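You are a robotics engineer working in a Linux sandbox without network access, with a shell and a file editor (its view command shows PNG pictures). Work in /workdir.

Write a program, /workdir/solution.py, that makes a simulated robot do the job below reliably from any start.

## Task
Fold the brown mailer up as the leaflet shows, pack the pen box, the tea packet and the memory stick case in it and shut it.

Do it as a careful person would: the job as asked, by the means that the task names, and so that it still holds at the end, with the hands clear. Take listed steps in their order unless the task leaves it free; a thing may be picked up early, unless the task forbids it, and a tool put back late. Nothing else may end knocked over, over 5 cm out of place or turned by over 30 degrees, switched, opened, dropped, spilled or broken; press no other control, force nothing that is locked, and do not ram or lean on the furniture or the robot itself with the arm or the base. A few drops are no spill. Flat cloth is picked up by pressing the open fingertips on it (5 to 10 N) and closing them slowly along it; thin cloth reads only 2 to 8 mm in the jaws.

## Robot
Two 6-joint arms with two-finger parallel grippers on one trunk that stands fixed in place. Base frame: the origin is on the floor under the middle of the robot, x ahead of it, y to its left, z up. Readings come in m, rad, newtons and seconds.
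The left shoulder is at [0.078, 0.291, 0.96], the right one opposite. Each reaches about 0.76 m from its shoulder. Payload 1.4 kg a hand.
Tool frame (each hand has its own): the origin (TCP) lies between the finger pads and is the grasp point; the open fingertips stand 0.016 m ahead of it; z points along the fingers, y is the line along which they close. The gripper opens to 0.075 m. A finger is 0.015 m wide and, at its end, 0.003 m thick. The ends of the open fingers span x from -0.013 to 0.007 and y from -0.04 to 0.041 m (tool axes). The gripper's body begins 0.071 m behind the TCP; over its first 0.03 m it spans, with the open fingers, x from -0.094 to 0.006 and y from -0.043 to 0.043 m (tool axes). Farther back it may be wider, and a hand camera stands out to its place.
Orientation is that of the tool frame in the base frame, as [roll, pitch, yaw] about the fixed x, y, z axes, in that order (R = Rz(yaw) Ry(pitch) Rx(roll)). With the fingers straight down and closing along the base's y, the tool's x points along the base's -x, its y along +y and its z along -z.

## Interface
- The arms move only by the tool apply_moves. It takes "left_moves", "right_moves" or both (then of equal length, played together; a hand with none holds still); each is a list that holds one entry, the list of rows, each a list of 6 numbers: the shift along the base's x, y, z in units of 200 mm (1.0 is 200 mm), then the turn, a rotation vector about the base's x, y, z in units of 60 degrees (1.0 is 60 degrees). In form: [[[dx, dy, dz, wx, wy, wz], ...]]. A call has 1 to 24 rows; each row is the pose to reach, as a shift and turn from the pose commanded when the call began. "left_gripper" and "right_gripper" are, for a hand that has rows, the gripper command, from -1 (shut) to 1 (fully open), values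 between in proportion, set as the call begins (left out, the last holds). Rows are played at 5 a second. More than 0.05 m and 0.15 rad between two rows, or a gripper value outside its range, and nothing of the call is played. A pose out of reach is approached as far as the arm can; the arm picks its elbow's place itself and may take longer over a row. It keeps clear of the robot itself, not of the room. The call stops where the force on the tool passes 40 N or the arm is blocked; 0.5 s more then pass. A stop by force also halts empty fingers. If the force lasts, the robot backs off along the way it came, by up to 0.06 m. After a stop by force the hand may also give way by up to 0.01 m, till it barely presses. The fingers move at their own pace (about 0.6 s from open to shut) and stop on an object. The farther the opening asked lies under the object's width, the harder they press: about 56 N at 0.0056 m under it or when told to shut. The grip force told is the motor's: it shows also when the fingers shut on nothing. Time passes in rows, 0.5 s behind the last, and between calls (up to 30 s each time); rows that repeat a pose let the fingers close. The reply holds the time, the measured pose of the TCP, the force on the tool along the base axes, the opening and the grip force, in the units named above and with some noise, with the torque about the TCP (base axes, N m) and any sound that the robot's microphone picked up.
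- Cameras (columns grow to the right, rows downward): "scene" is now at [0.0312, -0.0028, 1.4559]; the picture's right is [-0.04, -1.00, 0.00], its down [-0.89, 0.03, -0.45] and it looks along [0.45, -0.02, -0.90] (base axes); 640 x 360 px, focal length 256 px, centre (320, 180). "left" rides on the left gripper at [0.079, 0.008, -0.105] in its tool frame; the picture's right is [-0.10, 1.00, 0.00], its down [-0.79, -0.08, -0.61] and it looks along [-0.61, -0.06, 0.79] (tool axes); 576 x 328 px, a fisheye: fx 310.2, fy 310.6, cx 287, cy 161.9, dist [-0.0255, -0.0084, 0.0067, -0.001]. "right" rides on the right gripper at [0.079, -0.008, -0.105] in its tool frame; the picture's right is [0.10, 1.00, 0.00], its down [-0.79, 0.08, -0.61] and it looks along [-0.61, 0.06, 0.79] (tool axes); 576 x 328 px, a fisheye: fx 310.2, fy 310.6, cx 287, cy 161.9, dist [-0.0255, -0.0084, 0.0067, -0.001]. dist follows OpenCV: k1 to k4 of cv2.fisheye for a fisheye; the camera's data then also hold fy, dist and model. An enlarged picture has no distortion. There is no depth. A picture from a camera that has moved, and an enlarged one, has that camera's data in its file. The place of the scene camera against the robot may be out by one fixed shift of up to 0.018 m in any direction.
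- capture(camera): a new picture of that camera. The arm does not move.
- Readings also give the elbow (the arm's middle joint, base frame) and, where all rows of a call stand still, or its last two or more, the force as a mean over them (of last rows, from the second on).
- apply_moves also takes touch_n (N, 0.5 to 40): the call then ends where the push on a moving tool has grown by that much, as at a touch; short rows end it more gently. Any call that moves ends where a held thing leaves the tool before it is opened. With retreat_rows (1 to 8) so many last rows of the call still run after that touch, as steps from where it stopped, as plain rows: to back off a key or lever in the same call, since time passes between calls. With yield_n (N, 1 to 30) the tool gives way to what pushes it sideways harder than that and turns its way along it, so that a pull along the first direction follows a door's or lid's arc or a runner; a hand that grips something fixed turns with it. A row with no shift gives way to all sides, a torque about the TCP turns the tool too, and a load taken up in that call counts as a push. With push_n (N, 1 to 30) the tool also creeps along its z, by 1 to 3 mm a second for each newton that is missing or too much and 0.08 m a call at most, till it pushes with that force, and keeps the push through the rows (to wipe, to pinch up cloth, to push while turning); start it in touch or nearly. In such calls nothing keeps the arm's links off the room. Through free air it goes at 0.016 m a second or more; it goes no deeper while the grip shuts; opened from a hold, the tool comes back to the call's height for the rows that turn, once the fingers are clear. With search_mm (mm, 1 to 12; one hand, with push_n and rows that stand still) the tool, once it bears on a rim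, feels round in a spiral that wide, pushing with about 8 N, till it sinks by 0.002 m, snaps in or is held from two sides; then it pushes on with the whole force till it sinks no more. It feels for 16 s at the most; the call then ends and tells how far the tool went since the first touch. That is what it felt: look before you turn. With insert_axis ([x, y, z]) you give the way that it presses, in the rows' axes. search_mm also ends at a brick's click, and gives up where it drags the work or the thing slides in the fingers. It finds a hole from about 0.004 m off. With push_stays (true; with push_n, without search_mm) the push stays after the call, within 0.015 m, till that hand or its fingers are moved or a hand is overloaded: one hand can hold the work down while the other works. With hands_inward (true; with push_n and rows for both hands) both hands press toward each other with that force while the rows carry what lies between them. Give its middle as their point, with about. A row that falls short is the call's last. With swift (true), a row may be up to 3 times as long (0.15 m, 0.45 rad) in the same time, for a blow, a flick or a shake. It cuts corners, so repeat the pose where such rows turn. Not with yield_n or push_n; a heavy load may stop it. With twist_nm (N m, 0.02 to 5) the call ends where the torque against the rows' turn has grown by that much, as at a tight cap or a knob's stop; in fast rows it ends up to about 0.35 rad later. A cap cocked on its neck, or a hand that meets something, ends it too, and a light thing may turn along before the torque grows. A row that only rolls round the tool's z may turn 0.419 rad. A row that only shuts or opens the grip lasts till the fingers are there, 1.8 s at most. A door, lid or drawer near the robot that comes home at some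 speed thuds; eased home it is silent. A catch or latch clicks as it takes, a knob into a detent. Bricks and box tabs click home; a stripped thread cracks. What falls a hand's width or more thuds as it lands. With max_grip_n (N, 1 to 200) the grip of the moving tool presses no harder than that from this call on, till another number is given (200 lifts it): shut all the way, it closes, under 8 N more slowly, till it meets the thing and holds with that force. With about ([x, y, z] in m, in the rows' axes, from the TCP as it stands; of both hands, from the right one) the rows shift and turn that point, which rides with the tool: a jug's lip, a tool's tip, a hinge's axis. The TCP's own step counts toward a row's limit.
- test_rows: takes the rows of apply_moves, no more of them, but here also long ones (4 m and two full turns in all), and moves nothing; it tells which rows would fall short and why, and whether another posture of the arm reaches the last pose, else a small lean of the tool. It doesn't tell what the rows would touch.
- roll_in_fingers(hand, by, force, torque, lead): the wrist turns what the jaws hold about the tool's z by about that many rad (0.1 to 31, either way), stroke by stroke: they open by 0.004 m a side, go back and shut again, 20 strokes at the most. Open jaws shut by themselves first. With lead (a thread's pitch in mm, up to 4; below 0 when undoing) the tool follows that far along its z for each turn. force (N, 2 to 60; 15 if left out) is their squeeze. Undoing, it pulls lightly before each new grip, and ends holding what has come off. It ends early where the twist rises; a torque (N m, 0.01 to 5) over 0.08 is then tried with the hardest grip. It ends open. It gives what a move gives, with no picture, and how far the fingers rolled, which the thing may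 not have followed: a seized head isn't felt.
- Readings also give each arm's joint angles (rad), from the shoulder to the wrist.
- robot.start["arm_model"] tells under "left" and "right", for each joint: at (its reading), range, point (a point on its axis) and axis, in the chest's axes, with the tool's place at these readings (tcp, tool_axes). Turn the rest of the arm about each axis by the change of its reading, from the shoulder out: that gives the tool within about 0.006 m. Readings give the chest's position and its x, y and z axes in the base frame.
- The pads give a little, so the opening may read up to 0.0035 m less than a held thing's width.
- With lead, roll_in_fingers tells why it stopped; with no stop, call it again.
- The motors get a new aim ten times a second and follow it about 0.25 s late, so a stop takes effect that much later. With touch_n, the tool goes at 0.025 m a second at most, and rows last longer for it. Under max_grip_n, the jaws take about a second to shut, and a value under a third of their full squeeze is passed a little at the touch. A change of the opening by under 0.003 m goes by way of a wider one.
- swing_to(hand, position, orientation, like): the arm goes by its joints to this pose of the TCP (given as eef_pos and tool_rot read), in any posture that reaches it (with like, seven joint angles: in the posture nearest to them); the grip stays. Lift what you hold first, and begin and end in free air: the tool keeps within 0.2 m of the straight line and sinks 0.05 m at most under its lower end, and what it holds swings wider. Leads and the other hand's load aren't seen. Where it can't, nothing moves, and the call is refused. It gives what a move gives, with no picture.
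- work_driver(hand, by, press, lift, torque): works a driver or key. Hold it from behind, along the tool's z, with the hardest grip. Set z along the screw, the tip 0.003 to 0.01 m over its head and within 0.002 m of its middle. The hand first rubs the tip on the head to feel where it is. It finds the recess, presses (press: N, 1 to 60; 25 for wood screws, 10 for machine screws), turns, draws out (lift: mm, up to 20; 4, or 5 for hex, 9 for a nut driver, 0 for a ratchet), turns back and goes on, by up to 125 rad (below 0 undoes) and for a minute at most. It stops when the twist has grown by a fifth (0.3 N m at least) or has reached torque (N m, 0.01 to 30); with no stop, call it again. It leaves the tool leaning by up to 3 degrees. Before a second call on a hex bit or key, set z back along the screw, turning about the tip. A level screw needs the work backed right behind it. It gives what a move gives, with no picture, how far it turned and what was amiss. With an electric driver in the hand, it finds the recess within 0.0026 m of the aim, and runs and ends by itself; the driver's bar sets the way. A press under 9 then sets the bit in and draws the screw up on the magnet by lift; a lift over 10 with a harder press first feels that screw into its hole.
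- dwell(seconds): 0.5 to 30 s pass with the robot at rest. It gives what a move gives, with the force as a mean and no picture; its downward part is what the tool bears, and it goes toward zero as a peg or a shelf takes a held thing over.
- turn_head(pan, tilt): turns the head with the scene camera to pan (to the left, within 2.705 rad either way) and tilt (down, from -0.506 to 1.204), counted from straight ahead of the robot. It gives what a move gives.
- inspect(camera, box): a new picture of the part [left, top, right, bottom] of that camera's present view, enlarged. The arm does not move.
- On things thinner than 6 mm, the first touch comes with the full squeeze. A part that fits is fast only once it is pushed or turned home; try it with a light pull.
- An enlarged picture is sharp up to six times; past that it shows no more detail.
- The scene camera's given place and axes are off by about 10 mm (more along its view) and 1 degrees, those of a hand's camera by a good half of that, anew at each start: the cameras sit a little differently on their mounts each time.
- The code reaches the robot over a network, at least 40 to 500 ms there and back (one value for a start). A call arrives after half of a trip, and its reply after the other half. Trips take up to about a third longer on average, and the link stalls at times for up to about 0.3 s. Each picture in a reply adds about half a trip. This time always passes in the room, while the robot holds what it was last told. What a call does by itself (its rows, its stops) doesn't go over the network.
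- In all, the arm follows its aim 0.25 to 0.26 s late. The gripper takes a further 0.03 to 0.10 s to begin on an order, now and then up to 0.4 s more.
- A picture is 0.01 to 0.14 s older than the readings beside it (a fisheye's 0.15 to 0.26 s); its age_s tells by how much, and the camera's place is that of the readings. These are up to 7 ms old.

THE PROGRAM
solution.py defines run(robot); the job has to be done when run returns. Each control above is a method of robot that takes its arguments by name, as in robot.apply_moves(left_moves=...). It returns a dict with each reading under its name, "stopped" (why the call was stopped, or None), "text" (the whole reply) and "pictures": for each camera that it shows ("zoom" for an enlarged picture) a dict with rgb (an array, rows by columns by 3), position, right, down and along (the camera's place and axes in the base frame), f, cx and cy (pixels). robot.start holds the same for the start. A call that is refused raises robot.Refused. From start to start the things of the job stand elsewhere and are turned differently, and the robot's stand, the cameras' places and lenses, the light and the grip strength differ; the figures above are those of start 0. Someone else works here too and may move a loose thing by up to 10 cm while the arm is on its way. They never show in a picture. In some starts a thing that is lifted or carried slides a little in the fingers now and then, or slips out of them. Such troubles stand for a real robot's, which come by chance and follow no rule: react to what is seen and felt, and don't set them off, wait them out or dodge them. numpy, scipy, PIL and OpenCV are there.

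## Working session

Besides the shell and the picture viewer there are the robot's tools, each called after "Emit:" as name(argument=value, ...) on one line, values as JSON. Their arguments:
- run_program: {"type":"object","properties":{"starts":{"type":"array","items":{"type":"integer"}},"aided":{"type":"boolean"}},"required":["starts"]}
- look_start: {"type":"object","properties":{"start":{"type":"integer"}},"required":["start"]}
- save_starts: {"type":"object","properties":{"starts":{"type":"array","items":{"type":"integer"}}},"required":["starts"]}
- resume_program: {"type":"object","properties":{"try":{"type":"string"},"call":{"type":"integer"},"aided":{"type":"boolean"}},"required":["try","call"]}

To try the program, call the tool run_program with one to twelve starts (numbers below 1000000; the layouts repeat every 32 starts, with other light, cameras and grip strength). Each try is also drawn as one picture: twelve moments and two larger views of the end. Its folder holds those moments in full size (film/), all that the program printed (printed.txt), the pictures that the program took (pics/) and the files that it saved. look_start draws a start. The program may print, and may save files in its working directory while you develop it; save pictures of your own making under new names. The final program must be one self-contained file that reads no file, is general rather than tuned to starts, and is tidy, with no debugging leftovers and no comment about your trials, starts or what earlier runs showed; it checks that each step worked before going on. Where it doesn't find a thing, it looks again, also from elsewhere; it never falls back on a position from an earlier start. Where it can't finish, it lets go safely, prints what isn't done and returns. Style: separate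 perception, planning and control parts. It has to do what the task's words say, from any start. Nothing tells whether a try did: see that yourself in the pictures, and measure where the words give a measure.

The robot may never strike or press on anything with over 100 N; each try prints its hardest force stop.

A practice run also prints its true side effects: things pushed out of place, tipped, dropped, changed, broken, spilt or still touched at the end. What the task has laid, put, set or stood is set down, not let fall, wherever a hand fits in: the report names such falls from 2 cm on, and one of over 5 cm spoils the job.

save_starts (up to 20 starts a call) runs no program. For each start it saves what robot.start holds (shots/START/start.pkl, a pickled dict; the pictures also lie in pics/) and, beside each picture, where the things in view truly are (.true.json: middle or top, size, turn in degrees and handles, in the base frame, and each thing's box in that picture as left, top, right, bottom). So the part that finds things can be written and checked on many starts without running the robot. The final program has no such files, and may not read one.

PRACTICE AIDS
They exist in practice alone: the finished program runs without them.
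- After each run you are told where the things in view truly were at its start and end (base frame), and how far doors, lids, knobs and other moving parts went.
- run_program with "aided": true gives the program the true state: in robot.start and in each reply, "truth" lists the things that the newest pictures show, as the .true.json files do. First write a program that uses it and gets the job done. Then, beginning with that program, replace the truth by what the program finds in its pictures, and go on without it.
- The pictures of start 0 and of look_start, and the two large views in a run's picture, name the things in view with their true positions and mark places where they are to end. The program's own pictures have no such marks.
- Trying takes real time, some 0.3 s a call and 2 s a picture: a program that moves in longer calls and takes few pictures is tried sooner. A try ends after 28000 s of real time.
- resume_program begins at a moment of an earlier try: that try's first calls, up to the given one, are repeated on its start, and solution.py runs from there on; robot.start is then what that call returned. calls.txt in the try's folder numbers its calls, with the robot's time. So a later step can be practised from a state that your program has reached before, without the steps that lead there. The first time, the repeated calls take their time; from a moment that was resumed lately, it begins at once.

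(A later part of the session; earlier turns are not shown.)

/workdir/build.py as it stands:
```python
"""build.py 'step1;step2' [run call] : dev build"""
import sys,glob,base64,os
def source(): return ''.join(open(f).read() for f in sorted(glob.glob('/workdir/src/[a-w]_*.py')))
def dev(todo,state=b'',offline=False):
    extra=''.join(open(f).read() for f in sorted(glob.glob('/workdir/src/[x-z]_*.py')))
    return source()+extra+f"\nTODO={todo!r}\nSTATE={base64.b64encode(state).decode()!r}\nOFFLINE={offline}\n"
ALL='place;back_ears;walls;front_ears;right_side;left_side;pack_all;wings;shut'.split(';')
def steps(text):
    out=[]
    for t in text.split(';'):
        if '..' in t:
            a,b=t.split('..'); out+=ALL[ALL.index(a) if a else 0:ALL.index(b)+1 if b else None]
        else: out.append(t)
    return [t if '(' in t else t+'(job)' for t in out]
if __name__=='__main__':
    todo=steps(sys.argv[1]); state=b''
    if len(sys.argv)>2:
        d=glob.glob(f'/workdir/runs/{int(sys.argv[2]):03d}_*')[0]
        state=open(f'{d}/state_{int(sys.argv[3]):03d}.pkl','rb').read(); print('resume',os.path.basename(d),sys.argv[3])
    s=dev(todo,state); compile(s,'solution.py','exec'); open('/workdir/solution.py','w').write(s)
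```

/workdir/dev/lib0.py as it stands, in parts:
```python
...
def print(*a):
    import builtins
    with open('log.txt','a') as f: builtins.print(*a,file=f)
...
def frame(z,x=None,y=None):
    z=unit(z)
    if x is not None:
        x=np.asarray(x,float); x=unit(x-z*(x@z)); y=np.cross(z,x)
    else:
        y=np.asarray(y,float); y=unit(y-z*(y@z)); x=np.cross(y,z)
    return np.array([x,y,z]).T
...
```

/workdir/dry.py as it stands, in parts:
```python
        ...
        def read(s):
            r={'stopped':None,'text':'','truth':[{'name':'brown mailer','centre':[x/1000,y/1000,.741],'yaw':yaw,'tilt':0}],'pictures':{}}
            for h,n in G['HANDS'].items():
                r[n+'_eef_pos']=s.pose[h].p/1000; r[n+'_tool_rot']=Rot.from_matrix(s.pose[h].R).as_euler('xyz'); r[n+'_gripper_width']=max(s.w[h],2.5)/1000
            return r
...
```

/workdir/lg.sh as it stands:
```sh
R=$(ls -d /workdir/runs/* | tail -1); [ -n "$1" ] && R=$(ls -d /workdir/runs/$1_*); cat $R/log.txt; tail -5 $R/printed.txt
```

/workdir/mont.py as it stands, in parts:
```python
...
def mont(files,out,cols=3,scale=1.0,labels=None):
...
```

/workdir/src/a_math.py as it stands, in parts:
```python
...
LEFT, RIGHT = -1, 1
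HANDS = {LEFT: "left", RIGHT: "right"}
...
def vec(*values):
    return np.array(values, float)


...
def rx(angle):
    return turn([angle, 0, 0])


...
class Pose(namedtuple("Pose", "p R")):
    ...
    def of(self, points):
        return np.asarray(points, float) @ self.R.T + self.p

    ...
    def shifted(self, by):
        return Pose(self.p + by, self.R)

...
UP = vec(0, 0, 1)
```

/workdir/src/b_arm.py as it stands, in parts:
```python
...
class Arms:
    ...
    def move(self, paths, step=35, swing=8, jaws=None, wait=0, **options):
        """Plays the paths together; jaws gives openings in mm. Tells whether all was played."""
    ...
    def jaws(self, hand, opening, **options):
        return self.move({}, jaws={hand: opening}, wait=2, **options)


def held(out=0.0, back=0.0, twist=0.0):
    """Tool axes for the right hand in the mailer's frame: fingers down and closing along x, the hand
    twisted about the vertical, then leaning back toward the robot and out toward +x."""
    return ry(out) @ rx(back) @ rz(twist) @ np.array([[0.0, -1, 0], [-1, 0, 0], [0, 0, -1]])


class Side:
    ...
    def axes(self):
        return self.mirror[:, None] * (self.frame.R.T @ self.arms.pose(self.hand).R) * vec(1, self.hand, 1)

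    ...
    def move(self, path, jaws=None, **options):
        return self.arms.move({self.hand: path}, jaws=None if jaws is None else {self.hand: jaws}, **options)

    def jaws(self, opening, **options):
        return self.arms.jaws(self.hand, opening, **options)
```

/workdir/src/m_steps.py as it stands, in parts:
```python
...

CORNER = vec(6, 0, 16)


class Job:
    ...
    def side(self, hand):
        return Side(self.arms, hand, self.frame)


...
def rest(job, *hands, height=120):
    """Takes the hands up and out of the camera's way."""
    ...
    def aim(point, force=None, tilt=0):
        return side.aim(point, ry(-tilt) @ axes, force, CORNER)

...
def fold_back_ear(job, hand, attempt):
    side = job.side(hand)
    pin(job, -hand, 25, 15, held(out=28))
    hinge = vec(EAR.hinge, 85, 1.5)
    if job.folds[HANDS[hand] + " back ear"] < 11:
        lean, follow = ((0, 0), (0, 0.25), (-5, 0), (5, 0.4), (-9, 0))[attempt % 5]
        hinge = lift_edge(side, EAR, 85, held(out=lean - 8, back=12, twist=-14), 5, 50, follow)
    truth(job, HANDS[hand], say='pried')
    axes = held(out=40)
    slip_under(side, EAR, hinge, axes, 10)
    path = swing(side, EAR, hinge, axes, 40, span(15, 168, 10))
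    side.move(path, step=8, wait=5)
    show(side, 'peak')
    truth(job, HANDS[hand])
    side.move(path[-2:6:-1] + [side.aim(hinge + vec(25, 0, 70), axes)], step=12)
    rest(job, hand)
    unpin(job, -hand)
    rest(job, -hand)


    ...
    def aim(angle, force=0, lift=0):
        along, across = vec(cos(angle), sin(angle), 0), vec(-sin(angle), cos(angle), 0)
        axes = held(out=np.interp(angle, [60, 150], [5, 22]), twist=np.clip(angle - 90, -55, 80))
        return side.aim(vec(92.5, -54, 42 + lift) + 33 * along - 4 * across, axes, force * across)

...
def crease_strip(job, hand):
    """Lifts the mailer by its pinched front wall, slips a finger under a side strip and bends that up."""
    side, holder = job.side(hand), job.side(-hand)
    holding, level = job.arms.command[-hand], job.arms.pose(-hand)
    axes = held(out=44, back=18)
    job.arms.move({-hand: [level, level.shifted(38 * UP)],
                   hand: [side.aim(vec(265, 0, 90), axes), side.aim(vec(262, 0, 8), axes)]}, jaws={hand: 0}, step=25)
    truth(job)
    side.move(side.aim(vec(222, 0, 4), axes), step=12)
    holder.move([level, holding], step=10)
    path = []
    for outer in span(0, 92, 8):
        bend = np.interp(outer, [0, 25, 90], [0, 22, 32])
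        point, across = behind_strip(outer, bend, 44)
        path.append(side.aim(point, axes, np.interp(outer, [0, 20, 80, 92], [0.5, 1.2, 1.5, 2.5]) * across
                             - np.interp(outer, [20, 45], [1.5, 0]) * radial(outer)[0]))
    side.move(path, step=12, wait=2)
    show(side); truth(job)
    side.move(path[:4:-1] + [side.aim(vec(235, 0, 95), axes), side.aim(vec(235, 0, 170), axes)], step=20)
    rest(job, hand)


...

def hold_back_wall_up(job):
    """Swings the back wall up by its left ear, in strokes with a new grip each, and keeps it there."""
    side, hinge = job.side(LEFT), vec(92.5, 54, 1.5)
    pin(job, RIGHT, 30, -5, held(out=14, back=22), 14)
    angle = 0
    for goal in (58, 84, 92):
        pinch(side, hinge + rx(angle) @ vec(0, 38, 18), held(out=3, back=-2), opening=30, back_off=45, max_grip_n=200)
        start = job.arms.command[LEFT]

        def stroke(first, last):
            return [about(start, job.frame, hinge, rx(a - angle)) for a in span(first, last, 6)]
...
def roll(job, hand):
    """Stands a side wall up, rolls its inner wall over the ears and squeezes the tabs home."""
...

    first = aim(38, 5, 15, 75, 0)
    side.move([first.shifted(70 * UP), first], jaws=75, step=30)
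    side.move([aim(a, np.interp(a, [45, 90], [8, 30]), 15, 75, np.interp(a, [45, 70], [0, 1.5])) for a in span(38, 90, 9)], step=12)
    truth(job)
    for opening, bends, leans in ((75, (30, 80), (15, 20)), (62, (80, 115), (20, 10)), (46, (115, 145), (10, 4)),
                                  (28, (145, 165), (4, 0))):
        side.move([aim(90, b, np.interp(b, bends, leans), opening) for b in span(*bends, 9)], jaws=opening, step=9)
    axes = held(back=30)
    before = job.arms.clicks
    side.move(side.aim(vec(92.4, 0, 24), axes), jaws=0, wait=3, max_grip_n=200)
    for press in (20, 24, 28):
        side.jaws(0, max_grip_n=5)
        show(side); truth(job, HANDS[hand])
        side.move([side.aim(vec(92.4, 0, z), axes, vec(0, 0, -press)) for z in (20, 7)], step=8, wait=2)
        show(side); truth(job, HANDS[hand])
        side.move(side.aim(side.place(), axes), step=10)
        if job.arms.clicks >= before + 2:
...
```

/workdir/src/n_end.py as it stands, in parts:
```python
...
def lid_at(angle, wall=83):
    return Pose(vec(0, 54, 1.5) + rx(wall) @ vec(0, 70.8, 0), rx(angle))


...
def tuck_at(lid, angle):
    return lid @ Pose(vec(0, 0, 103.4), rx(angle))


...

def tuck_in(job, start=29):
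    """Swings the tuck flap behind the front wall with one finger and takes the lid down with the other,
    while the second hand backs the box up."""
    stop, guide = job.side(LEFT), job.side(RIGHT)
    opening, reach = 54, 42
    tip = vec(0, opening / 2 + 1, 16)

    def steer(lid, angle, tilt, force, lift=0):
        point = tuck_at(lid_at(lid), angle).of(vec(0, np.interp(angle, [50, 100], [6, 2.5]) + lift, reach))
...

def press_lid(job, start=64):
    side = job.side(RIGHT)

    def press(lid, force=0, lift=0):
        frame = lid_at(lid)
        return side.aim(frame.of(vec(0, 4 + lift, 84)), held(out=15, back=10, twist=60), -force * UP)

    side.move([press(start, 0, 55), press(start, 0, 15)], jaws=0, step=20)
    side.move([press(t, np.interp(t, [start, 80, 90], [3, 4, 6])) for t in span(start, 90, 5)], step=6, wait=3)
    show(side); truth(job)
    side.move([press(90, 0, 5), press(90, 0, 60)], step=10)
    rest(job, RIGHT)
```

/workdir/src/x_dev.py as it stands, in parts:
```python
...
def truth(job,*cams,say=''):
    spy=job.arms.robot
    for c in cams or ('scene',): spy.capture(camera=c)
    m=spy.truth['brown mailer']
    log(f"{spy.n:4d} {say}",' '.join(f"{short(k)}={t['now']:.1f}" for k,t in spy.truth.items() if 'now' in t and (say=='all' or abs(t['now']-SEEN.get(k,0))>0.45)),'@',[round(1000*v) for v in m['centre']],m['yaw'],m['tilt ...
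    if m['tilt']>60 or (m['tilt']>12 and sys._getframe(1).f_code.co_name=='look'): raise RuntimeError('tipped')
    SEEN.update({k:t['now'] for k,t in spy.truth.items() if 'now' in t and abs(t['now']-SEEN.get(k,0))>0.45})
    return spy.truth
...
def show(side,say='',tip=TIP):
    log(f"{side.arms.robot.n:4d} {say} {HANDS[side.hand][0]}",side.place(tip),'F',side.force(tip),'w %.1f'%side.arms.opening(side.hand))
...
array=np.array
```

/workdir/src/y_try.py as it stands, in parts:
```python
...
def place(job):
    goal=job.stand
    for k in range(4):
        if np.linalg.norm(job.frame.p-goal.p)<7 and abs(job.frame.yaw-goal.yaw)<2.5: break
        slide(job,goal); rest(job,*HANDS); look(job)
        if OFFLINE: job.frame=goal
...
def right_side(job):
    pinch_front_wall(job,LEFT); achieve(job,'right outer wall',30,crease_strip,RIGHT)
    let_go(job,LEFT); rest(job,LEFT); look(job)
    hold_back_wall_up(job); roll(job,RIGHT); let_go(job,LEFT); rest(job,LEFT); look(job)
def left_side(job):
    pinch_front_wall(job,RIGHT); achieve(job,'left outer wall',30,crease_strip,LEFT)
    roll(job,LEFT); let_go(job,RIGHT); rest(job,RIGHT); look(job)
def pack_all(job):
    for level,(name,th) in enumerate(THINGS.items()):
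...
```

```bash
cd /workdir && sh lg.sh | tail -n +13
```

```text
   state 102
== front_ears(job)
- fold_front_ear 1
 104 pinched l [ 48.2 -54.8  43.7] F [-0.6  0.4 -1.4] w 2.2
 106   @ [402, 43, 742] -91.0 
 110  r [ 56.7 -54.3  43.5] F [-0.2 -6.5 -1.1] w 0.1
 111  Rfe=172.0 FW=90.7 @ [398, 41, 742] -93.0 
 118  Rfe=95.1 @ [399, 41, 742] -93.0 
- fold_front_ear -1
 121 pinched r [ 49.6 -54.3  42.7] F [-0.7  0.2 -1. ] w 1.9
 123   @ [402, 41, 742] -89.0 
 127  l [ 56.7 -57.7  42.1] F [ 0.2 -6.2 -0.9] w 0.0
 128  Lfe=172.0 @ [397, 44, 742] -86.0 
 135  Lfe=95.0 @ [398, 43, 742] -87.0 
   state 136
== right_side(job)
 138 pinched l [ 48.3 -52.4  42. ] F [ 0.  -0.2  0.2] w 2.0
 140   @ [406, 40, 742] -90.0 
- crease_strip 1
 143  FW=85.9 @ [401, 43, 767] -90.0 5
 147  r [ 66.2  -3.6 121.9] F [-2.6  0.8 -1.9] w 0.0
 148  Row=90.5 Rwt=15.0 Riw=12.9 FW=91.5 @ [402, 45, 742] -90.0 
 151  Row=45.8 Rwt=1.3 Riw=1.4 @ [402, 45, 742] -90.0 
 157   @ [402, 45, 742] -90.0 
 160 pin r [ 36.  -13.1   5.2] F [ -1.9   2.  -17.8] w 0.0
 164 pinched l [90.8 93.8 21.4] F [ 0.4 -0.2 -0.5] w 2.4
 165  l [90.5 60.1 49.7] F [-0.7  4.4 -4.3] w 2.4
 166  BW=55.6 Rw=1.1 Lbe=88.8 @ [403, 46, 741] -90.0 
 172 pinched l [90.5 85.8 36.1] F [ 0.2 -0.4 -1. ] w 2.0
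 173  l [89.5 42.5 48.7] F [-0.5  3.6 -3.6] w 2.0
 174  BW=81.8 Lbe=89.9 @ [406, 46, 741] -92.0 
 180 pinched l [90.  77.1 40.5] F [ 0.3 -0.2 -0.7] w 1.8
 181  l [88.2 36.9 41.3] F [ 0.8 -0.5  0.7] w 1.8
 182  Row=45.3 BW=88.3 @ [407, 46, 742] -92.0 
 186  Lfe=93.8 Lbe=88.4 @ [406, 47, 741] -91.0 
 190  Row=90.4 Rwt=14.4 Riw=12.5 FW=92.0 @ [406, 47, 741] -92.0 
 196  r [89.1  1.7 26.4] F [ 0.3  0.2 -0.6] w 9.1
 197  Rfe=89.6 Rwt=68.5 Riw=111.5 Rbe=89.6 @ [406, 47, 741] -91.0 
 198  r [90.6 -7.3  7.4] F [  0.    1.9 -22.2] w 9.2
 199  Rwt=69.4 Riw=110.6 @ [406, 47, 741] -91.0 
 203  r [89.2 -1.  27.9] F [ 0.8 -0.3  1.4] w 8.8
 204  Rwt=63.9 Riw=116.0 @ [406, 47, 742] -91.0 
  !! 205 stopped in row 18 (right hand): the force on the tool passed its limit at 40 N (the readings are from after the stop); the commanded pose is now the measured one
  File "solution.py", line 626, in roll
  File "solution.py", line 255, in move
  File "solution.py", line 213, in move
  File "solution.py", line 838, in call
RuntimeError: stopped
```

```bash
cd /workdir && for n in 042 044 045; do echo "--- $n"; sed -n '/== roll/,/== let_go/p' runs/${n}_*/log.txt | sed -E 's/(Rfe|FW|BW|Lfe|Lbe|Rbe|Rw|Lw)=[-0-9.]+ ?//g' | cut -c1-130 | tail -22; done
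```

```text
--- 042
== roll(job,RIGHT)
 199  r [ 70.8  -0.4 126.6] F [-1.5  0.4 -1.5] w 74.6
 200  Riw=12.7 Row=90.4 Rwt=14.4 @ [400, 63, 741] -108.0 
 204  r [71.   1.8 30.2] F [ 1.7  0.3 -2.1] w 27.9
 205  Riw=63.6 Row=89.3 Rwt=98.3 @ [400, 63, 741] -108.0 
   state 205
== tabs(job,RIGHT)
207 21 89.2 95.8 67.0 w 22.6 g 16.8 [84.   1.1 30.1] [-0.2  0.7 -2.4]
209 17 89.2 90.8 73.8 w 21.5 g 29.7 [84.7  1.6 30.3] [-0.1  0.6 -2.3]
  !! 210 stopped in row 4 (right hand): the held thing left the tool; the commanded pose is now the measured one
^^^^^^^^^^^^^^^^^^^^^^^^^^^^^^^^^^^
  File "solution.py", line 253, in move
    return self.arms.move({self.hand: path}, jaws=None if jaws is None else {self.hand: jaws}, **options)
           ~~~~~~~~~~~~~~^^^^^^^^^^^^^^^^^^^^^^^^^^^^^^^^^^^^^^^^^^^^^^^^^^^^^^^^^^^^^^^^^^^^^^^^^^^^^^^^
  File "solution.py", line 212, in move
    self.reading = self.robot.apply_moves(**options)
                   ~~~~~~~~~~~~~~~~~~~~~~^^^^^^^^^^^
  File "solution.py", line 616, in call
    if r.get('stopped') and name=='apply_moves' and 'touch_n' not in k: raise RuntimeError('stopped')
                                                                        ^^^^^^^^^^^^^^^^^^^^^^^^^^^^^
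RuntimeError: stopped

--- 044
== roll(job,LEFT)
 248  l [ 73.4  -2.3 123.8] F [-1.9  0.7 -1.5] w 75.1
 249  Riw=97.2 Row=89.7 Rwt=82.1 Low=90.5 Lwt=17.2 Liw=10.5 @ [392, 41, 741] -93.0 
 255  l [87.6  3.6 30.3] F [ 0.3  1.6 -3.5] w 9.3
 256  Riw=97.2 Row=89.7 Rwt=82.1 Low=90.3 Lwt=67.1 Liw=112.9 @ [394, 41, 741] -94.0 
 257  l [88.6  3.5 24.3] F [ -0.    1.6 -10.6] w 9.6
 258  Riw=97.2 Row=89.7 Rwt=82.1 Low=90.3 Lwt=68.2 Liw=111.7 @ [394, 41, 741] -94.0 
 261  Riw=97.2 Row=89.7 Rwt=82.1 Low=51.5 Lwt=46.2 Liw=65.4 @ [394, 41, 741] -94.0 
   state 261
== let_go(job,RIGHT)
--- 045
 255  l [87.2  3.6 30.1] F [ 0.4  1.4 -3.2] w 9.5
 256  Lwt=67.7 Liw=112.2 @ [394, 41, 741] -94.0 
 257  l [88.2  1.3 19.9] F [  0.8  -0.7 -10.7] w 10.0
 258  Lwt=69.0 Liw=111.0 @ [394, 41, 741] -94.0 
 259  l [88.7 -1.1 10. ] F [ 1.2 -1.6 -8.2] w 10.1
 260  Lwt=70.8 Liw=109.2 @ [394, 41, 741] -93.0 
 261  l [88.1 -0.6  9. ] F [  0.6   0.6 -12.7] w 10.1
 262  Lwt=78.4 Liw=101.9 @ [394, 41, 741] -93.0 
 264  l [87.2  1.3 11.4] F [ 0.1  0.5 -1.3] w 8.6
 265  Lwt=77.7 Liw=102.6 @ [394, 41, 741] -94.0 
 268  l [89.  -0.6 28.5] F [ 0.9 -0.5  1.5] w 9.8
 269  Lwt=74.2 Liw=106.0 @ [394, 41, 741] -94.0 
 270  l [90.6 -6.6  9.4] F [ 1.6 -2.9 -8.5] w 10.3
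 271  Lwt=75.7 Liw=104.5 @ [394, 41, 741] -94.0 
 272  l [90.6 -7.   7.7] F [  1.1  -0.8 -12.9] w 10.0
 273  Lwt=77.9 Liw=102.3 @ [394, 41, 741] -94.0 
 274  l [90.5 -6.2  7.3] F [  0.3   1.6 -18. ] w 10.0
 275  Lwt=79.6 Liw=100.7 @ [394, 41, 741] -94.0 
  !! 276 heard: click, click
 279  Lwt=79.0 @ [394, 42, 741] -94.0 
   state 279
== let_go(job,RIGHT)
```

```bash
cd /workdir && ls runs/058_start22/pics | grep png | tail -8; ls runs/058_start22/film | tail -4; python3 - <<'E'
import glob,mont
from PIL import Image, ImageEnhance
f=sorted(glob.glob('runs/058_start22/pics/*right.png'))[-3:-1]
ims=[ImageEnhance.Brightness(Image.open(x).convert('RGB').crop((140,0,440,328))).enhance(2.0) for x in f]
mont.mont(ims,'v/a.png',2,1.8)
E
```

```text
203_scene.png
211_scene.png
215_scene.png
216_zoom.png
219_scene.png
226_right.png
228_right.png
234_right.png
08_315s.png
09_331s.png
10_365s.png
11_399s.png
```

View /workdir/v/a.png

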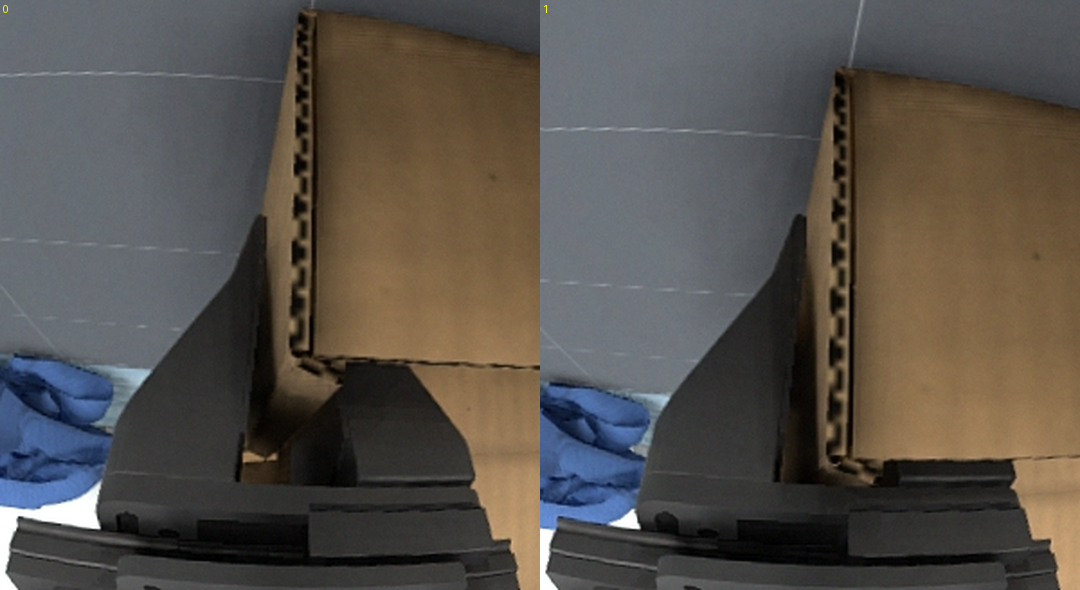

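```bash
cd /workdir && python3 - <<'E'
s=open('/workdir/src/m_steps.py').read()
def between(s,a,b,new):
    i=s.index(a); j=s.index(b,i); return s[:i]+new+s[j:]
s=between(s,"    axes = held(back=30)\n    before","    truth(job, HANDS[hand])\n    rest(job, hand)\n\n\ndef reaching",'''
    def palm(height, press=0):
        return side.aim(vec(92.4, -28, height), held(back=38), vec(0, 0, -press), PALM)

    before = job.arms.clicks
    side.move(palm(90), step=10)
    side.jaws(0, max_grip_n=200)
    for press in (14, 20, 26):
        side.jaws(0, max_grip_n=6)
        side.move([palm(84, 6), palm(76, press)], step=8, wait=2)
        show(side, tip=PALM); truth(job, HANDS[hand])
        if job.arms.clicks >= before + 2:
            break
    side.move(side.aim(side.place(), side.axes()), step=10)
    side.move(palm(92), jaws=26, step=10, max_grip_n=200)
    side.move(palm(165).shifted(job.frame.R @ vec(0, -25, 0)), step=20)
''')
s=s.replace("CORNER = vec(6, 0, 16)\n","CORNER = vec(6, 0, 16)\nPALM = vec(6, 0, -71)\n")
open('/workdir/src/m_steps.py','w').write(s)
s=open('/workdir/src/y_try.py').read()
s=s.replace("    hold_back_wall_up(job); roll(job,RIGHT)","    hold_back_wall_up(job)\ndef right_roll(job):\n    roll(job,RIGHT)").replace("crease_strip,LEFT)\n    roll","crease_strip,LEFT)\ndef left_roll(job):\n    roll")
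open('/workdir/src/y_try.py','w').write(s)
E
sed -i 's/right_side;left_side;/right_side;right_roll;left_side;left_roll;/' build.py
for p in 372,40 405,40; do python3 dry.py "setup(job,$p);right_roll..left_roll" $p,-90 | cut -c1-150; done; python3 build.py 'right_side..' 58 136
```

```text
POSE (372.0, 40.0, -90.0)
POSE (405.0, 40.0, -90.0)
resume 058_start22 136
```

Emit:
resume_program(try="058_start22", call=136, aided=true)

```text
start 22: the program ran to its end; ended at 432 s after 88 calls; force stops 1, the hardest at 40 N; side effects: mailer front is still touched; picture: runs/059_start22/film.png
truly, at the start (base frame, m): brown mailer middle [0.396, 0.133, 0.741], turned -107.0 degrees; pen box middle [0.31, -0.288, 0.748], turned -104.0 degrees; brown mailer inside top [0.4, 0.132, 0.743], turned -107.0 degrees; tea packet middle [0.443, -0.337, 0.748], turned -108.0 degrees; memory stick case middle [0.604, -0.339, 0.748], turned 14.0 degrees; brown mailer right front ear middle [0.277, 0.048, 0.741], turned to -0.0 degrees (shut 90.0, open 0.0); brown mailer right outer wall middle [0.357, 0.008, 0.741], turned to -0.0 degrees (shut 90.0, open 0.0); brown mailer right wall top middle [0.346, -0.029, 0.741], turned to 0.0 degrees (shut 90.0, open 0.0); brown mailer right inner wall middle [0.334, -0.066, 0.741], turned to 0.0 degrees (shut 90.0, open 0.0); brown mailer front wall middle [0.311, 0.16, 0.741], turned to 0.0 degrees (shut 90.0, open 0.0); brown mailer right back ear middle [0.446, -0.004, 0.741], turned to 0.0 degrees (shut 90.0, open 0.0); brown mailer back wall middle [0.482, 0.107, 0.741], turned to -0.0 degrees (shut 90.0, open 0.0); brown mailer left front ear middle [0.346, 0.271, 0.741], turned to -0.0 degrees (shut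 90.0, open 0.0); brown mailer right lid wing middle [0.532, -0.025, 0.741], turned to 0.0 degrees (shut 90.0, open 0.0); brown mailer left outer wall middle [0.435, 0.259, 0.741], turned to -0.0 degrees (shut 90.0, open 0.0); brown mailer lid middle [0.566, 0.081, 0.741], turned to -0.0 degrees (shut 90.0, open 0.0)
truly, at the end (base frame, m): brown mailer middle [0.396, 0.036, 0.77], turned -89.0 degrees; pen box middle [0.31, -0.288, 0.748], turned -104.0 degrees; brown mailer inside top [0.4, 0.036, 0.771], turned -89.0 degrees; tea packet middle [0.443, -0.337, 0.748], turned -108.0 degrees; brown mailer right front ear middle [0.368, -0.056, 0.806], turned to 89.5 degrees (shut 90.0, open 0.0); brown mailer left inner wall middle [0.393, 0.245, 0.765], turned to -0.1 degrees (shut 90.0, open 0.0); brown mailer right inner wall middle [0.398, -0.052, 0.808], turned to 89.5 degrees (shut 90.0, open 0.0); brown mailer right wall top middle [0.398, -0.055, 0.843], turned to 89.9 degrees (shut 90.0, open 0.0); brown mailer right outer wall middle [0.398, -0.059, 0.808], turned to 89.6 degrees (shut 90.0, open 0.0); brown mailer front wall middle [0.343, 0.037, 0.806], turned to 91.0 degrees (shut 90.0, open 0.0); brown mailer left wall top middle [0.394, 0.207, 0.766], turned to 0.2 degrees (shut 90.0, open 0.0); brown mailer right back ear middle [0.431, -0.055, 0.808], turned to 89.5 degrees (shut 90.0, open 0.0); brown mailer left outer wall middle [0.394, 0.168, 0.767], turned to 0.4 degrees (shut 90.0, open 0.0); brown mailer back wall middle [0.454, 0.038, 0.804], turned to 83.6 degrees (shut 90.0, open 0.0); brown mailer right lid wing middle [0.469, -0.071, 0.893], turned to -1.3 degrees (shut 90.0, open 0.0); brown mailer lid middle [0.467, 0.04, 0.89],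 turned to -0.4 degrees (shut 90.0, open 0.0)
truly, parts that move: brown mailer right front ear turns from 90 (shut) to 0 (open) degrees: -0 at the start, -76.9 to 172 on the way, 89.5 at the end; brown mailer right outer wall turns from 90 (shut) to 0 (open) degrees: -0 at the start, -0 to 90.5 on the way, 89.6 at the end; brown mailer right wall top turns from 90 (shut) to 0 (open) degrees: 0 at the start, -0.1 to 90.9 on the way, 89.9 at the end; brown mailer right inner wall turns from 90 (shut) to 0 (open) degrees: 0 at the start, 0 to 111.4 on the way, 89.5 at the end; brown mailer front wall turns from 90 (shut) to 0 (open) degrees: 0 at the start, 0 to 161.1 on the way, 91 at the end; brown mailer right back ear turns from 90 (shut) to 0 (open) degrees: 0 at the start, 0 to 93.3 on the way, 89.5 at the end; brown mailer back wall turns from 90 (shut) to 0 (open) degrees: -0 at the start, -0.1 to 88.4 on the way, 83.6 at the end; brown mailer left front ear turns from 90 (shut) to 0 (open) degrees: -0 at the start, -76.9 to 172 on the way, 93.7 at the end
```

```bash
cd /workdir && sh lg.sh | sed -n '/== right_roll/,$p'
```

```text
== right_roll(job)
 190  Row=90.4 Rwt=15.2 Riw=11.9 Rw=1.1 @ [403, 48, 741] -92.0 
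 198  r [ 90.1 -31.9  82.2] F [ -0.9   3.4 -18.8] w 9.2
 199  Rfe=89.5 Rwt=69.3 Riw=110.7 FW=91.2 Rbe=89.5 Rw=-1.5 @ [404, 48, 741] -92.0 
 201  r [ 90.4 -32.5  81.1] F [ -0.8   3.2 -24.3] w 9.2
 202  Rwt=70.0 Riw=110.1 @ [404, 48, 741] -91.0 
  !! 204 heard: click, click
 204  r [ 92.5 -35.3  73.4] F [  0.4   1.7 -26.6] w 9.2
 205  Row=89.7 Rwt=90.9 Riw=89.5 @ [404, 48, 741] -91.0 
 209  Rwt=90.0 @ [404, 48, 741] -91.0 
 215  BW=83.6 lid=-0.4 @ [403, 47, 741] -91.0 
   state 216
== left_side(job)
 218 pinched r [ 50.6 -53.   43.2] F [-1.1  0.2 -1.4] w 2.3
 220   @ [404, 44, 742] -89.0 
- crease_strip -1
 223   @ [397, 38, 771] -89.0 2
  !! 224 stopped in row 4 (left hand): the force on the tool passed its limit at 40 N (the readings are from after the stop); the commanded pose is now the measured one
  File "solution.py", line 552, in crease_strip
  File "solution.py", line 255, in move
  File "solution.py", line 213, in move
  File "solution.py", line 840, in call
RuntimeError: stopped
```

```bash
cd /workdir && cat > dev/rec.py <<'E'
import pickle,sys,glob,numpy as np
d=glob.glob(f'/workdir/runs/{sys.argv[1]}*')[0]; a,b=int(sys.argv[2]),int(sys.argv[3])
for n,name,r in pickle.load(open(d+'/rec.pkl','rb')):
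    if a<=n<=b and name=='apply_moves':
        print(n,*[f"{h[0]} {np.round(np.array(r[h+'_eef_pos'])*1000).astype(int)} ft {np.round(r[h+'_ft_force']).astype(int)} q {np.round(r[h+'_joint angles'],2)}" for h in sys.argv[4:]])
E
python3 dev/rec.py 059 221 224 left; python3 dev/rec.py 059 196 207 right; python3 - <<'E'
import glob,mont
from PIL import Image, ImageEnhance
f=[sorted(glob.glob('/workdir/runs/059_start22/film/*'))[-1],sorted(glob.glob('/workdir/runs/059_start22/pics/*scene.png'))[-1]]
mont.mont([ImageEnhance.Brightness(Image.open(x).convert('RGB')).enhance(1.4) for x in f],'/workdir/v/a.png',2,1)
E
```

```text
222 l [394 320 760] ft [-1 -1  0] q [-0.41  0.71  0.    2.02  0.35  0.76 -0.23]
224 l [398 301 762] ft [1 2 0] q [-0.36  0.7   0.    2.07  0.25  0.74 -0.14]
196 r [416 -43 780] ft [-2  0  3] q [0.73 0.6  0.   1.97 0.06 2.   0.65]
197 r [416 -43 780] ft [-2  0  2] q [0.73 0.6  0.   1.97 0.06 1.99 0.65]
198 r [416 -43 770] ft [-4 -1 20] q [0.73 0.63 0.   1.98 0.02 2.   0.65]
200 r [416 -43 770] ft [-5  0 19] q [0.73 0.63 0.   1.98 0.02 2.   0.65]
201 r [415 -44 768] ft [-5 -1 26] q [0.73 0.63 0.   1.98 0.02 2.   0.65]
203 r [416 -44 768] ft [-5 -1 26] q [0.73 0.63 0.   1.98 0.02 2.   0.65]
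204 r [412 -46 760] ft [-4  0 30] q [0.73 0.65 0.   1.99 0.02 2.   0.65]
206 r [418 -42 770] ft [-2 -2  6] q [0.73 0.63 0.   1.98 0.01 2.01 0.66]
207 r [417 -47 774] ft [-1  0  0] q [0.72 0.62 0.   1.97 0.05 2.   0.64]
```

View /workdir/v/a.png

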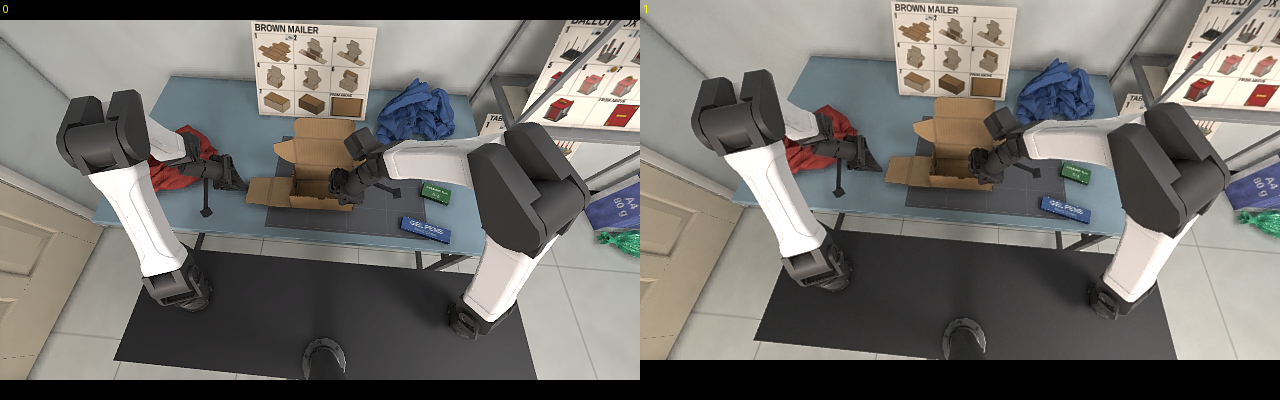

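```bash
cd /workdir && python3 - <<'E'
s=open('/workdir/src/m_steps.py').read()
def between(s,a,b,new):
    i=s.index(a); j=s.index(b,i); return s[:i]+new+s[j:]
s=between(s,"    for press in (14, 20, 26):","    side.move(side.aim(side.place(), side.axes()), step=10)",'''    side.jaws(0, max_grip_n=4)
    side.move(palm(78, 2), step=3)
    for press, opening in ((12, 0), (12, 13), (12, 0), (20, 0), (20, 13), (20, 0), (28, 0)):
        side.move(palm(78, press), jaws=opening, step=10, wait=4)
        show(side, 'press %d %d' % (press, opening), tip=PALM); truth(job, HANDS[hand])
        if job.arms.clicks >= before + 2:
            break
    side.move(palm(76, 16), step=10, wait=1)
''')
s=s.replace("side.aim(vec(262, 0, 8), axes)]}","side.aim(vec(262, 0, 12), axes)]}").replace("    side.move(side.aim(vec(222, 0, 4), axes), step=12)\n","    side.move([side.aim(vec(226, 0, 10), axes), side.aim(vec(222, 0, 6), axes)], step=8)\n").replace("level.shifted(38 * UP)","level.shifted(42 * UP)")
open('/workdir/src/m_steps.py','w').write(s)
E
ls runs/059_start22/*.pkl | grep state | tr '\n' ' '; python3 build.py 'right_roll..' 59 187
```

```text
runs/059_start22/state_187.pkl runs/059_start22/state_216.pkl resume 059_start22 187
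```

Emit:
resume_program(try="059_start22", call=187, aided=true)

```text
start 22: the program ran to its end; ended at 655 s after 155 calls; force stops 0; side effects: none; picture: runs/060_start22/film.png
truly, at the start (base frame, m): brown mailer middle [0.396, 0.133, 0.741], turned -107.0 degrees; pen box middle [0.31, -0.288, 0.748], turned -104.0 degrees; brown mailer inside top [0.4, 0.132, 0.743], turned -107.0 degrees; tea packet middle [0.443, -0.337, 0.748], turned -108.0 degrees; memory stick case middle [0.604, -0.339, 0.748], turned 14.0 degrees; brown mailer right front ear middle [0.277, 0.048, 0.741], turned to -0.0 degrees (shut 90.0, open 0.0); brown mailer right outer wall middle [0.357, 0.008, 0.741], turned to -0.0 degrees (shut 90.0, open 0.0); brown mailer right wall top middle [0.346, -0.029, 0.741], turned to 0.0 degrees (shut 90.0, open 0.0); brown mailer right inner wall middle [0.334, -0.066, 0.741], turned to 0.0 degrees (shut 90.0, open 0.0); brown mailer front wall middle [0.311, 0.16, 0.741], turned to 0.0 degrees (shut 90.0, open 0.0); brown mailer right back ear middle [0.446, -0.004, 0.741], turned to 0.0 degrees (shut 90.0, open 0.0); brown mailer back wall middle [0.482, 0.107, 0.741], turned to -0.0 degrees (shut 90.0, open 0.0); brown mailer left front ear middle [0.346, 0.271, 0.741], turned to -0.0 degrees (shut 90.0, open 0.0); brown mailer right lid wing middle [0.532, -0.025, 0.741], turned to 0.0 degrees (shut 90.0, open 0.0); brown mailer left outer wall middle [0.435, 0.259, 0.741], turned to -0.0 degrees (shut 90.0, open 0.0); brown mailer lid middle [0.566, 0.081, 0.741], turned to -0.0 degrees (shut 90.0, open 0.0)
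truly, at the end (base frame, m): brown mailer middle [0.43, 0.036, 0.741], turned -83.0 degrees; pen box middle [0.343, -0.359, 0.748], turned -98.0 degrees; tea packet middle [0.419, 0.03, 0.751], turned -83.0 degrees; memory stick case middle [0.463, 0.035, 0.759], turned 97.0 degrees; red t-shirt middle [0.48, 0.578, 0.77]; brown mailer left wall top middle [0.419, 0.128, 0.813], turned to 86.2 degrees (shut 90.0, open 0.0); brown mailer left front ear middle [0.385, 0.124, 0.778], turned to 89.4 degrees (shut 90.0, open 0.0); brown mailer left lid wing middle [0.424, 0.121, 0.812], turned to 88.7 degrees (shut 90.0, open 0.0); brown mailer left outer wall middle [0.418, 0.131, 0.777], turned to 89.6 degrees (shut 90.0, open 0.0); brown mailer left inner wall middle [0.419, 0.124, 0.778], turned to 93.2 degrees (shut 90.0, open 0.0); brown mailer left back ear middle [0.453, 0.132, 0.778], turned to 89.4 degrees (shut 90.0, open 0.0); brown mailer tuck flap middle [0.367, 0.028, 0.856], turned to 31.8 degrees (shut 90.0, open 0.0); brown mailer right front ear middle [0.408, -0.06, 0.778], turned to 89.4 degrees (shut 90.0, open 0.0); brown mailer right wall top middle [0.442, -0.056, 0.813], turned to 88.9 degrees (shut 90.0, open 0.0); brown mailer right lid wing middle [0.444, -0.048, 0.812], turned to 88.7 degrees (shut 90.0, open 0.0); brown mailer right outer wall middle [0.442, -0.059, 0.777], turned to 89.5 degrees (shut 90.0, open 0.0)
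truly, parts that move: brown mailer right front ear turns from 90 (shut) to 0 (open) degrees: -0 at the start, -0 to 95.1 on the way, 89.4 at the end; brown mailer right outer wall turns from 90 (shut) to 0 (open) degrees: -0 at the start, -0 to 90.5 on the way, 89.5 at the end; brown mailer right wall top turns from 90 (shut) to 0 (open) degrees: 0 at the start, -0.1 to 90.3 on the way, 88.9 at the end; brown mailer right inner wall turns from 90 (shut) to 0 (open) degrees: 0 at the start, 0 to 107.4 on the way, 90.5 at the end; brown mailer front wall turns from 90 (shut) to 0 (open) degrees: 0 at the start, 0 to 91.8 on the way, 83.6 at the end; brown mailer right back ear turns from 90 (shut) to 0 (open) degrees: 0 at the start, 0 to 93.2 on the way, 89.4 at the end; brown mailer back wall turns from 90 (shut) to 0 (open) degrees: -0 at the start, -0.1 to 88.4 on the way, 83.5 at the end; brown mailer left front ear turns from 90 (shut) to 0 (open) degrees: -0 at the start, -0 to 95.1 on the way, 89.4 at the end
```

```bash
cd /workdir && sh lg.sh
```

```text
== right_roll(job)
 190  Rfe=95.0 Row=90.4 Rwt=15.1 Riw=11.6 FW=91.7 Rbe=93.2 BW=88.3 Lfe=94.2 Rw=1.1 lid=-1.1 Lbe=88.5 @ [403, 48, 741] -92.0 
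 199 press 12 0 r [ 89.7 -30.6  81.8] F [ -0.2   2.  -14.7] w 9.3
 200  Rfe=89.6 Rwt=78.4 Riw=101.9 FW=91.2 Rbe=89.6 @ [404, 47, 741] -91.0 
  !! 201 heard: click, click
 201 press 12 13 r [ 89.9 -30.1  81.2] F [ -0.1   1.7 -14.2] w 13.5
 202  Rfe=90.8 Rwt=85.0 Riw=94.7 Rbe=90.8 @ [404, 47, 741] -91.0 
 207  Rfe=89.9 Row=89.6 Rwt=89.4 Riw=90.0 Rbe=89.5 Rw=-1.4 @ [404, 47, 741] -91.0 
 213  BW=83.4 Lfe=95.1 lid=-0.4 @ [403, 47, 741] -91.0 
   state 214
== left_side(job)
 216 pinched r [ 49.7 -52.9  43.6] F [-0.9  0.2 -1.4] w 2.4
 218   @ [402, 46, 742] -89.0 
- crease_strip -1
 221   @ [395, 39, 773] -89.0 2
 225  l [ 69.5  -1.5 119.4] F [-3.2  0.3 -1.3] w 0.2
 226  Low=90.5 Liw=13.0 Lwt=18.7 Lbe=91.5 @ [400, 42, 741] -89.0 
 229  Liw=1.4 Lwt=6.2 @ [400, 42, 741] -89.0 
   state 230
== left_roll(job)
 233  Liw=9.5 Lwt=16.3 @ [400, 42, 741] -89.0 
  !! 242 heard: click, click
 242 press 12 0 l [ 89.6 -25.4  81.1] F [  0.4   0.2 -13. ] w 9.7
 243  Lfe=90.0 Liw=100.6 Lwt=79.6 Lbe=90.0 @ [402, 41, 741] -90.0 
 248  Lfe=89.5 Low=89.6 Liw=96.3 Lwt=83.0 Lbe=89.4 @ [402, 41, 741] -90.0 
 254   @ [402, 41, 741] -90.0 
   state 255
== pack_all(job)
pack 0.26666666666666666
 258 taken r [332.3 -70.2  16.3] F [ -0.7   0.2 -10.6] w 0.0
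 260 put r [-0.6 -4.1  6.7] F [-0.1  0.5 -2.4] w 0.0
 265  Rfe=89.4 FW=83.5 lid=-1.0 @ [408, 40, 741] -90.0 
pen box [399. -65.   8.] -8.000000000000014 0
pack 0.23333333333333334
 269 taken r [377.7  36.4   7.1] F [-0.2  0.3 -1.3] w 50.6
 271 put r [ 2.3 -6.5 19.7] F [-0.1  0.4 -1.4] w 50.6
 276  lid=-1.6 @ [408, 40, 741] -90.0 
tea packet [ 7. -6. 11.] 0.9999999999999858 0
pack 0.19999999999999998
 280 taken r [381.1 197.    8.2] F [-0.3  0.4 -0.8] w 39.4
 282 put r [ 4.7 -6.3 35.5] F [-0.4  0.3 -1.3] w 39.4
 287   @ [408, 40, 741] -90.0 
memory stick case [ 7. -6. 27.] 0.0 0
   state 288
== wings(job)
 290  l [131.3  68.8 130.2] F [-0.4 -0.1 -0.5] w 2.0
 294  r [ 42.3  33.1 195.2] F [-1.3  1.7 -1. ] w 2.1
 295  lid=2.5 Lw=-1.2 tuck flap=75.9 @ [409, 40, 743] -89.0 1
 299  lid=0.8 tuck flap=34.4 @ [409, 41, 742] -90.0 
 301  r [130.4  68.2 129.6] F [-0.  -0.  -0.2] w 2.1
 303  Rw=-0.3 Liw=93.0 Lwt=86.4 Lw=0.3 @ [491, 40, 745] -91.0 4
 305  Rw=-1.3 @ [449, 41, 741] -91.0 
 307  Rw=96.2 lid=14.6 Lw=91.8 @ [429, 38, 741] -87.0 
 309  Lw=92.3 @ [428, 38, 742] -88.0 1
 311  Rw=87.1 Lw=87.1 @ [429, 39, 741] -89.0 
 315   @ [429, 39, 741] -89.0 
   state 316
== shut(job)
 318  l [-19.4  78.3  42.6] F [ 0.3 -0.8  0.3] w 0.0
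 320  lid=37.4 @ [424, 38, 741] -88.0 
 321  r [  4.8 -46.8 105.9] F [-2.   6.8 -5.3] w 54.4
 322  Rw=88.6 lid=68.1 Lw=88.6 tuck flap=83.3 @ [426, 38, 741] -86.0 
 323  r [  7.7 -54.4  84.7] F [ -4.6   7.5 -13.3] w 54.1
 324  Riw=90.5 lid=82.2 tuck flap=59.3 @ [433, 37, 741] -83.0 
 326  lid=74.1 tuck flap=46.0 @ [433, 37, 741] -83.0 
 330  lid=58.5 tuck flap=43.8 @ [433, 37, 741] -83.0 
 334  r [ -0.7 -13.5  81.9] F [-0.4 -0.5 -7.1] w 0.0
 335  Rwt=88.9 Rw=89.1 lid=93.2 Lw=89.1 tuck flap=16.5 @ [432, 37, 741] -83.0 
 338  lid=69.9 tuck flap=31.8 @ [430, 36, 741] -83.0 
 342 all Rfe=89.4 Row=89.5 Rwt=88.9 Riw=90.5 FW=83.6 Rbe=89.4 BW=83.5 Lfe=89.4 Rw=88.7 Low=89.6 lid=69.9 Liw=93.2 Lwt=86.2 Lbe=89.4 Lw=88.7 tuck flap=31.8 @ [430, 36, 741] -83.0 
   state 342
```

```bash
cd /workdir && python3 - <<'E'
s=open('/workdir/src/n_end.py').read()
def between(s,a,b,new):
    i=s.index(a); j=s.index(b,i); return s[:i]+new+s[j:]
s=between(s,"def tuck_in","def press_lid",'''def tuck_in(job):
    """Swings the tuck flap behind the front wall with one finger and takes the lid down with the other,
    while the second hand backs the box up."""
    stop, guide = job.side(LEFT), job.side(RIGHT)
    opening, reach = 62, 52
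    lid, tuck = job.folds["lid"] + job.folds["back wall"] - 90, job.folds["tuck"]

    def steer(lid, angle, tilt, force, lift=0):
        point = tuck_at(lid_at(lid), angle).of(vec(0, np.interp(angle, [50, 100], [6, 2.5]) + lift, reach))
        return guide.aim(point, rx(tilt) @ held(out=28, twist=90), vec(0, *force), vec(0, opening / 2 + 1, 16))

    def back_up(force=0, aside=0, behind=0, lift=0):
        return stop.aim(vec(aside - 10, 70 + behind, 56 + lift), held(out=50, back=-4, twist=90), vec(0, -force, 0))

    def follow(*stations):
        job.arms.move({LEFT: [back_up(max(station[3][0] - 1, 0)) for station in stations],
                       RIGHT: [steer(*station) for station in stations]}, step=7)
        show(guide, tip=vec(0, opening / 2 + 1, 16)); truth(job)

    stop.move([back_up(0, 170, 0, 70), back_up(0, 100, 20, 50), back_up(0, 0, 15), back_up()], jaws=0, step=25)
    over = steer(lid, tuck, 14, (0, 0), 30)
    guide.move([over.shifted(job.frame.R @ vec(130, 0, 0)), over, steer(lid, tuck, 14, (0, 0), 8)], jaws=opening, step=25)
    truth(job)
    follow((lid + 2, tuck, 14, (0, -0.5)), (47, 43, 22, (0.5, -1)), (52, 55, 30, (1.2, -1.3)))
    follow((50, 66, 33, (2.5, -1.5)), (46, 76, 33, (3.2, -1.5)))
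    follow((44, 86, 32, (3.2, -1.5)), (43, 96, 30, (3.2, -1)))
    follow((43, 108, 20, (3.2, -1)))
    follow((52, 108, 14, (2, -4)), (60, 108, 22, (1.5, -4.5)), (68, 108, 30, (1.5, -4.5)))
    rear, axes = guide.place(vec(0, -opening / 2, 16)), guide.axes()
    for tilt, opening in ((-13, opening), (-22, 75)):
        job.arms.move({LEFT: back_up(), RIGHT: guide.aim(rear, rx(tilt) @ axes, vec(0, 0, -3), vec(0, -opening / 2, 16))},
                      jaws={RIGHT: opening}, step=8, swing=5)
        show(guide, tip=vec(0, opening / 2 + 1, 16)); truth(job)
    guide.move(guide.aim(guide.place() + vec(25, -10, 70), guide.axes()), step=15)
    stop.move([back_up(0, 0, 15), back_up(0, 100, 20, 60)], step=20)
    rest(job, *HANDS, height=150)


''')
open('/workdir/src/n_end.py','w').write(s)
E
python3 dry.py "setup(job,400,40);job.folds.update({'lid':36,'back wall':83,'tuck':32});shut" 400,40,-90 425,40,-90| cut -c1-150; python3 build.py 'shut' 60 316
```

```text
POSE (400.0, 40.0, -90.0)
**follow:1<tuck_in:26<shut:1                         margin 0.70 l5 gap 17 ('f-', 'rail') axes 169 plate 133 table 52
**follow:1<tuck_in:27<shut:1                         margin 0.70 l5 gap 14 ('f-', 'rail') axes 160 plate 120 table 52
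**tuck_in:30<shut:1                                  margin 0.70 l5 gap 8 ('f-', 'rail') axes 153 plate 119 table 52
**tuck_in:33<shut:1                                  margin 0.70 l5 gap 17 ('f-', 'rail') axes 168 plate 148 table 52
POSE (425.0, 40.0, -90.0)
**follow:1<tuck_in:26<shut:1                         margin 0.70 l5 gap 17 ('f-', 'rail') axes 169 plate 156 table 52
**follow:1<tuck_in:27<shut:1                         margin 0.70 l5 gap 14 ('f-', 'rail') axes 160 plate 144 table 52
**tuck_in:30<shut:1                                  margin 0.70 l5 gap 8 ('f-', 'rail') axes 153 plate 143 table 52
**tuck_in:33<shut:1                                  margin 0.70 l5 gap 17 ('f-', 'rail') axes 168 plate 173 table 52
resume 060_start22 316
```

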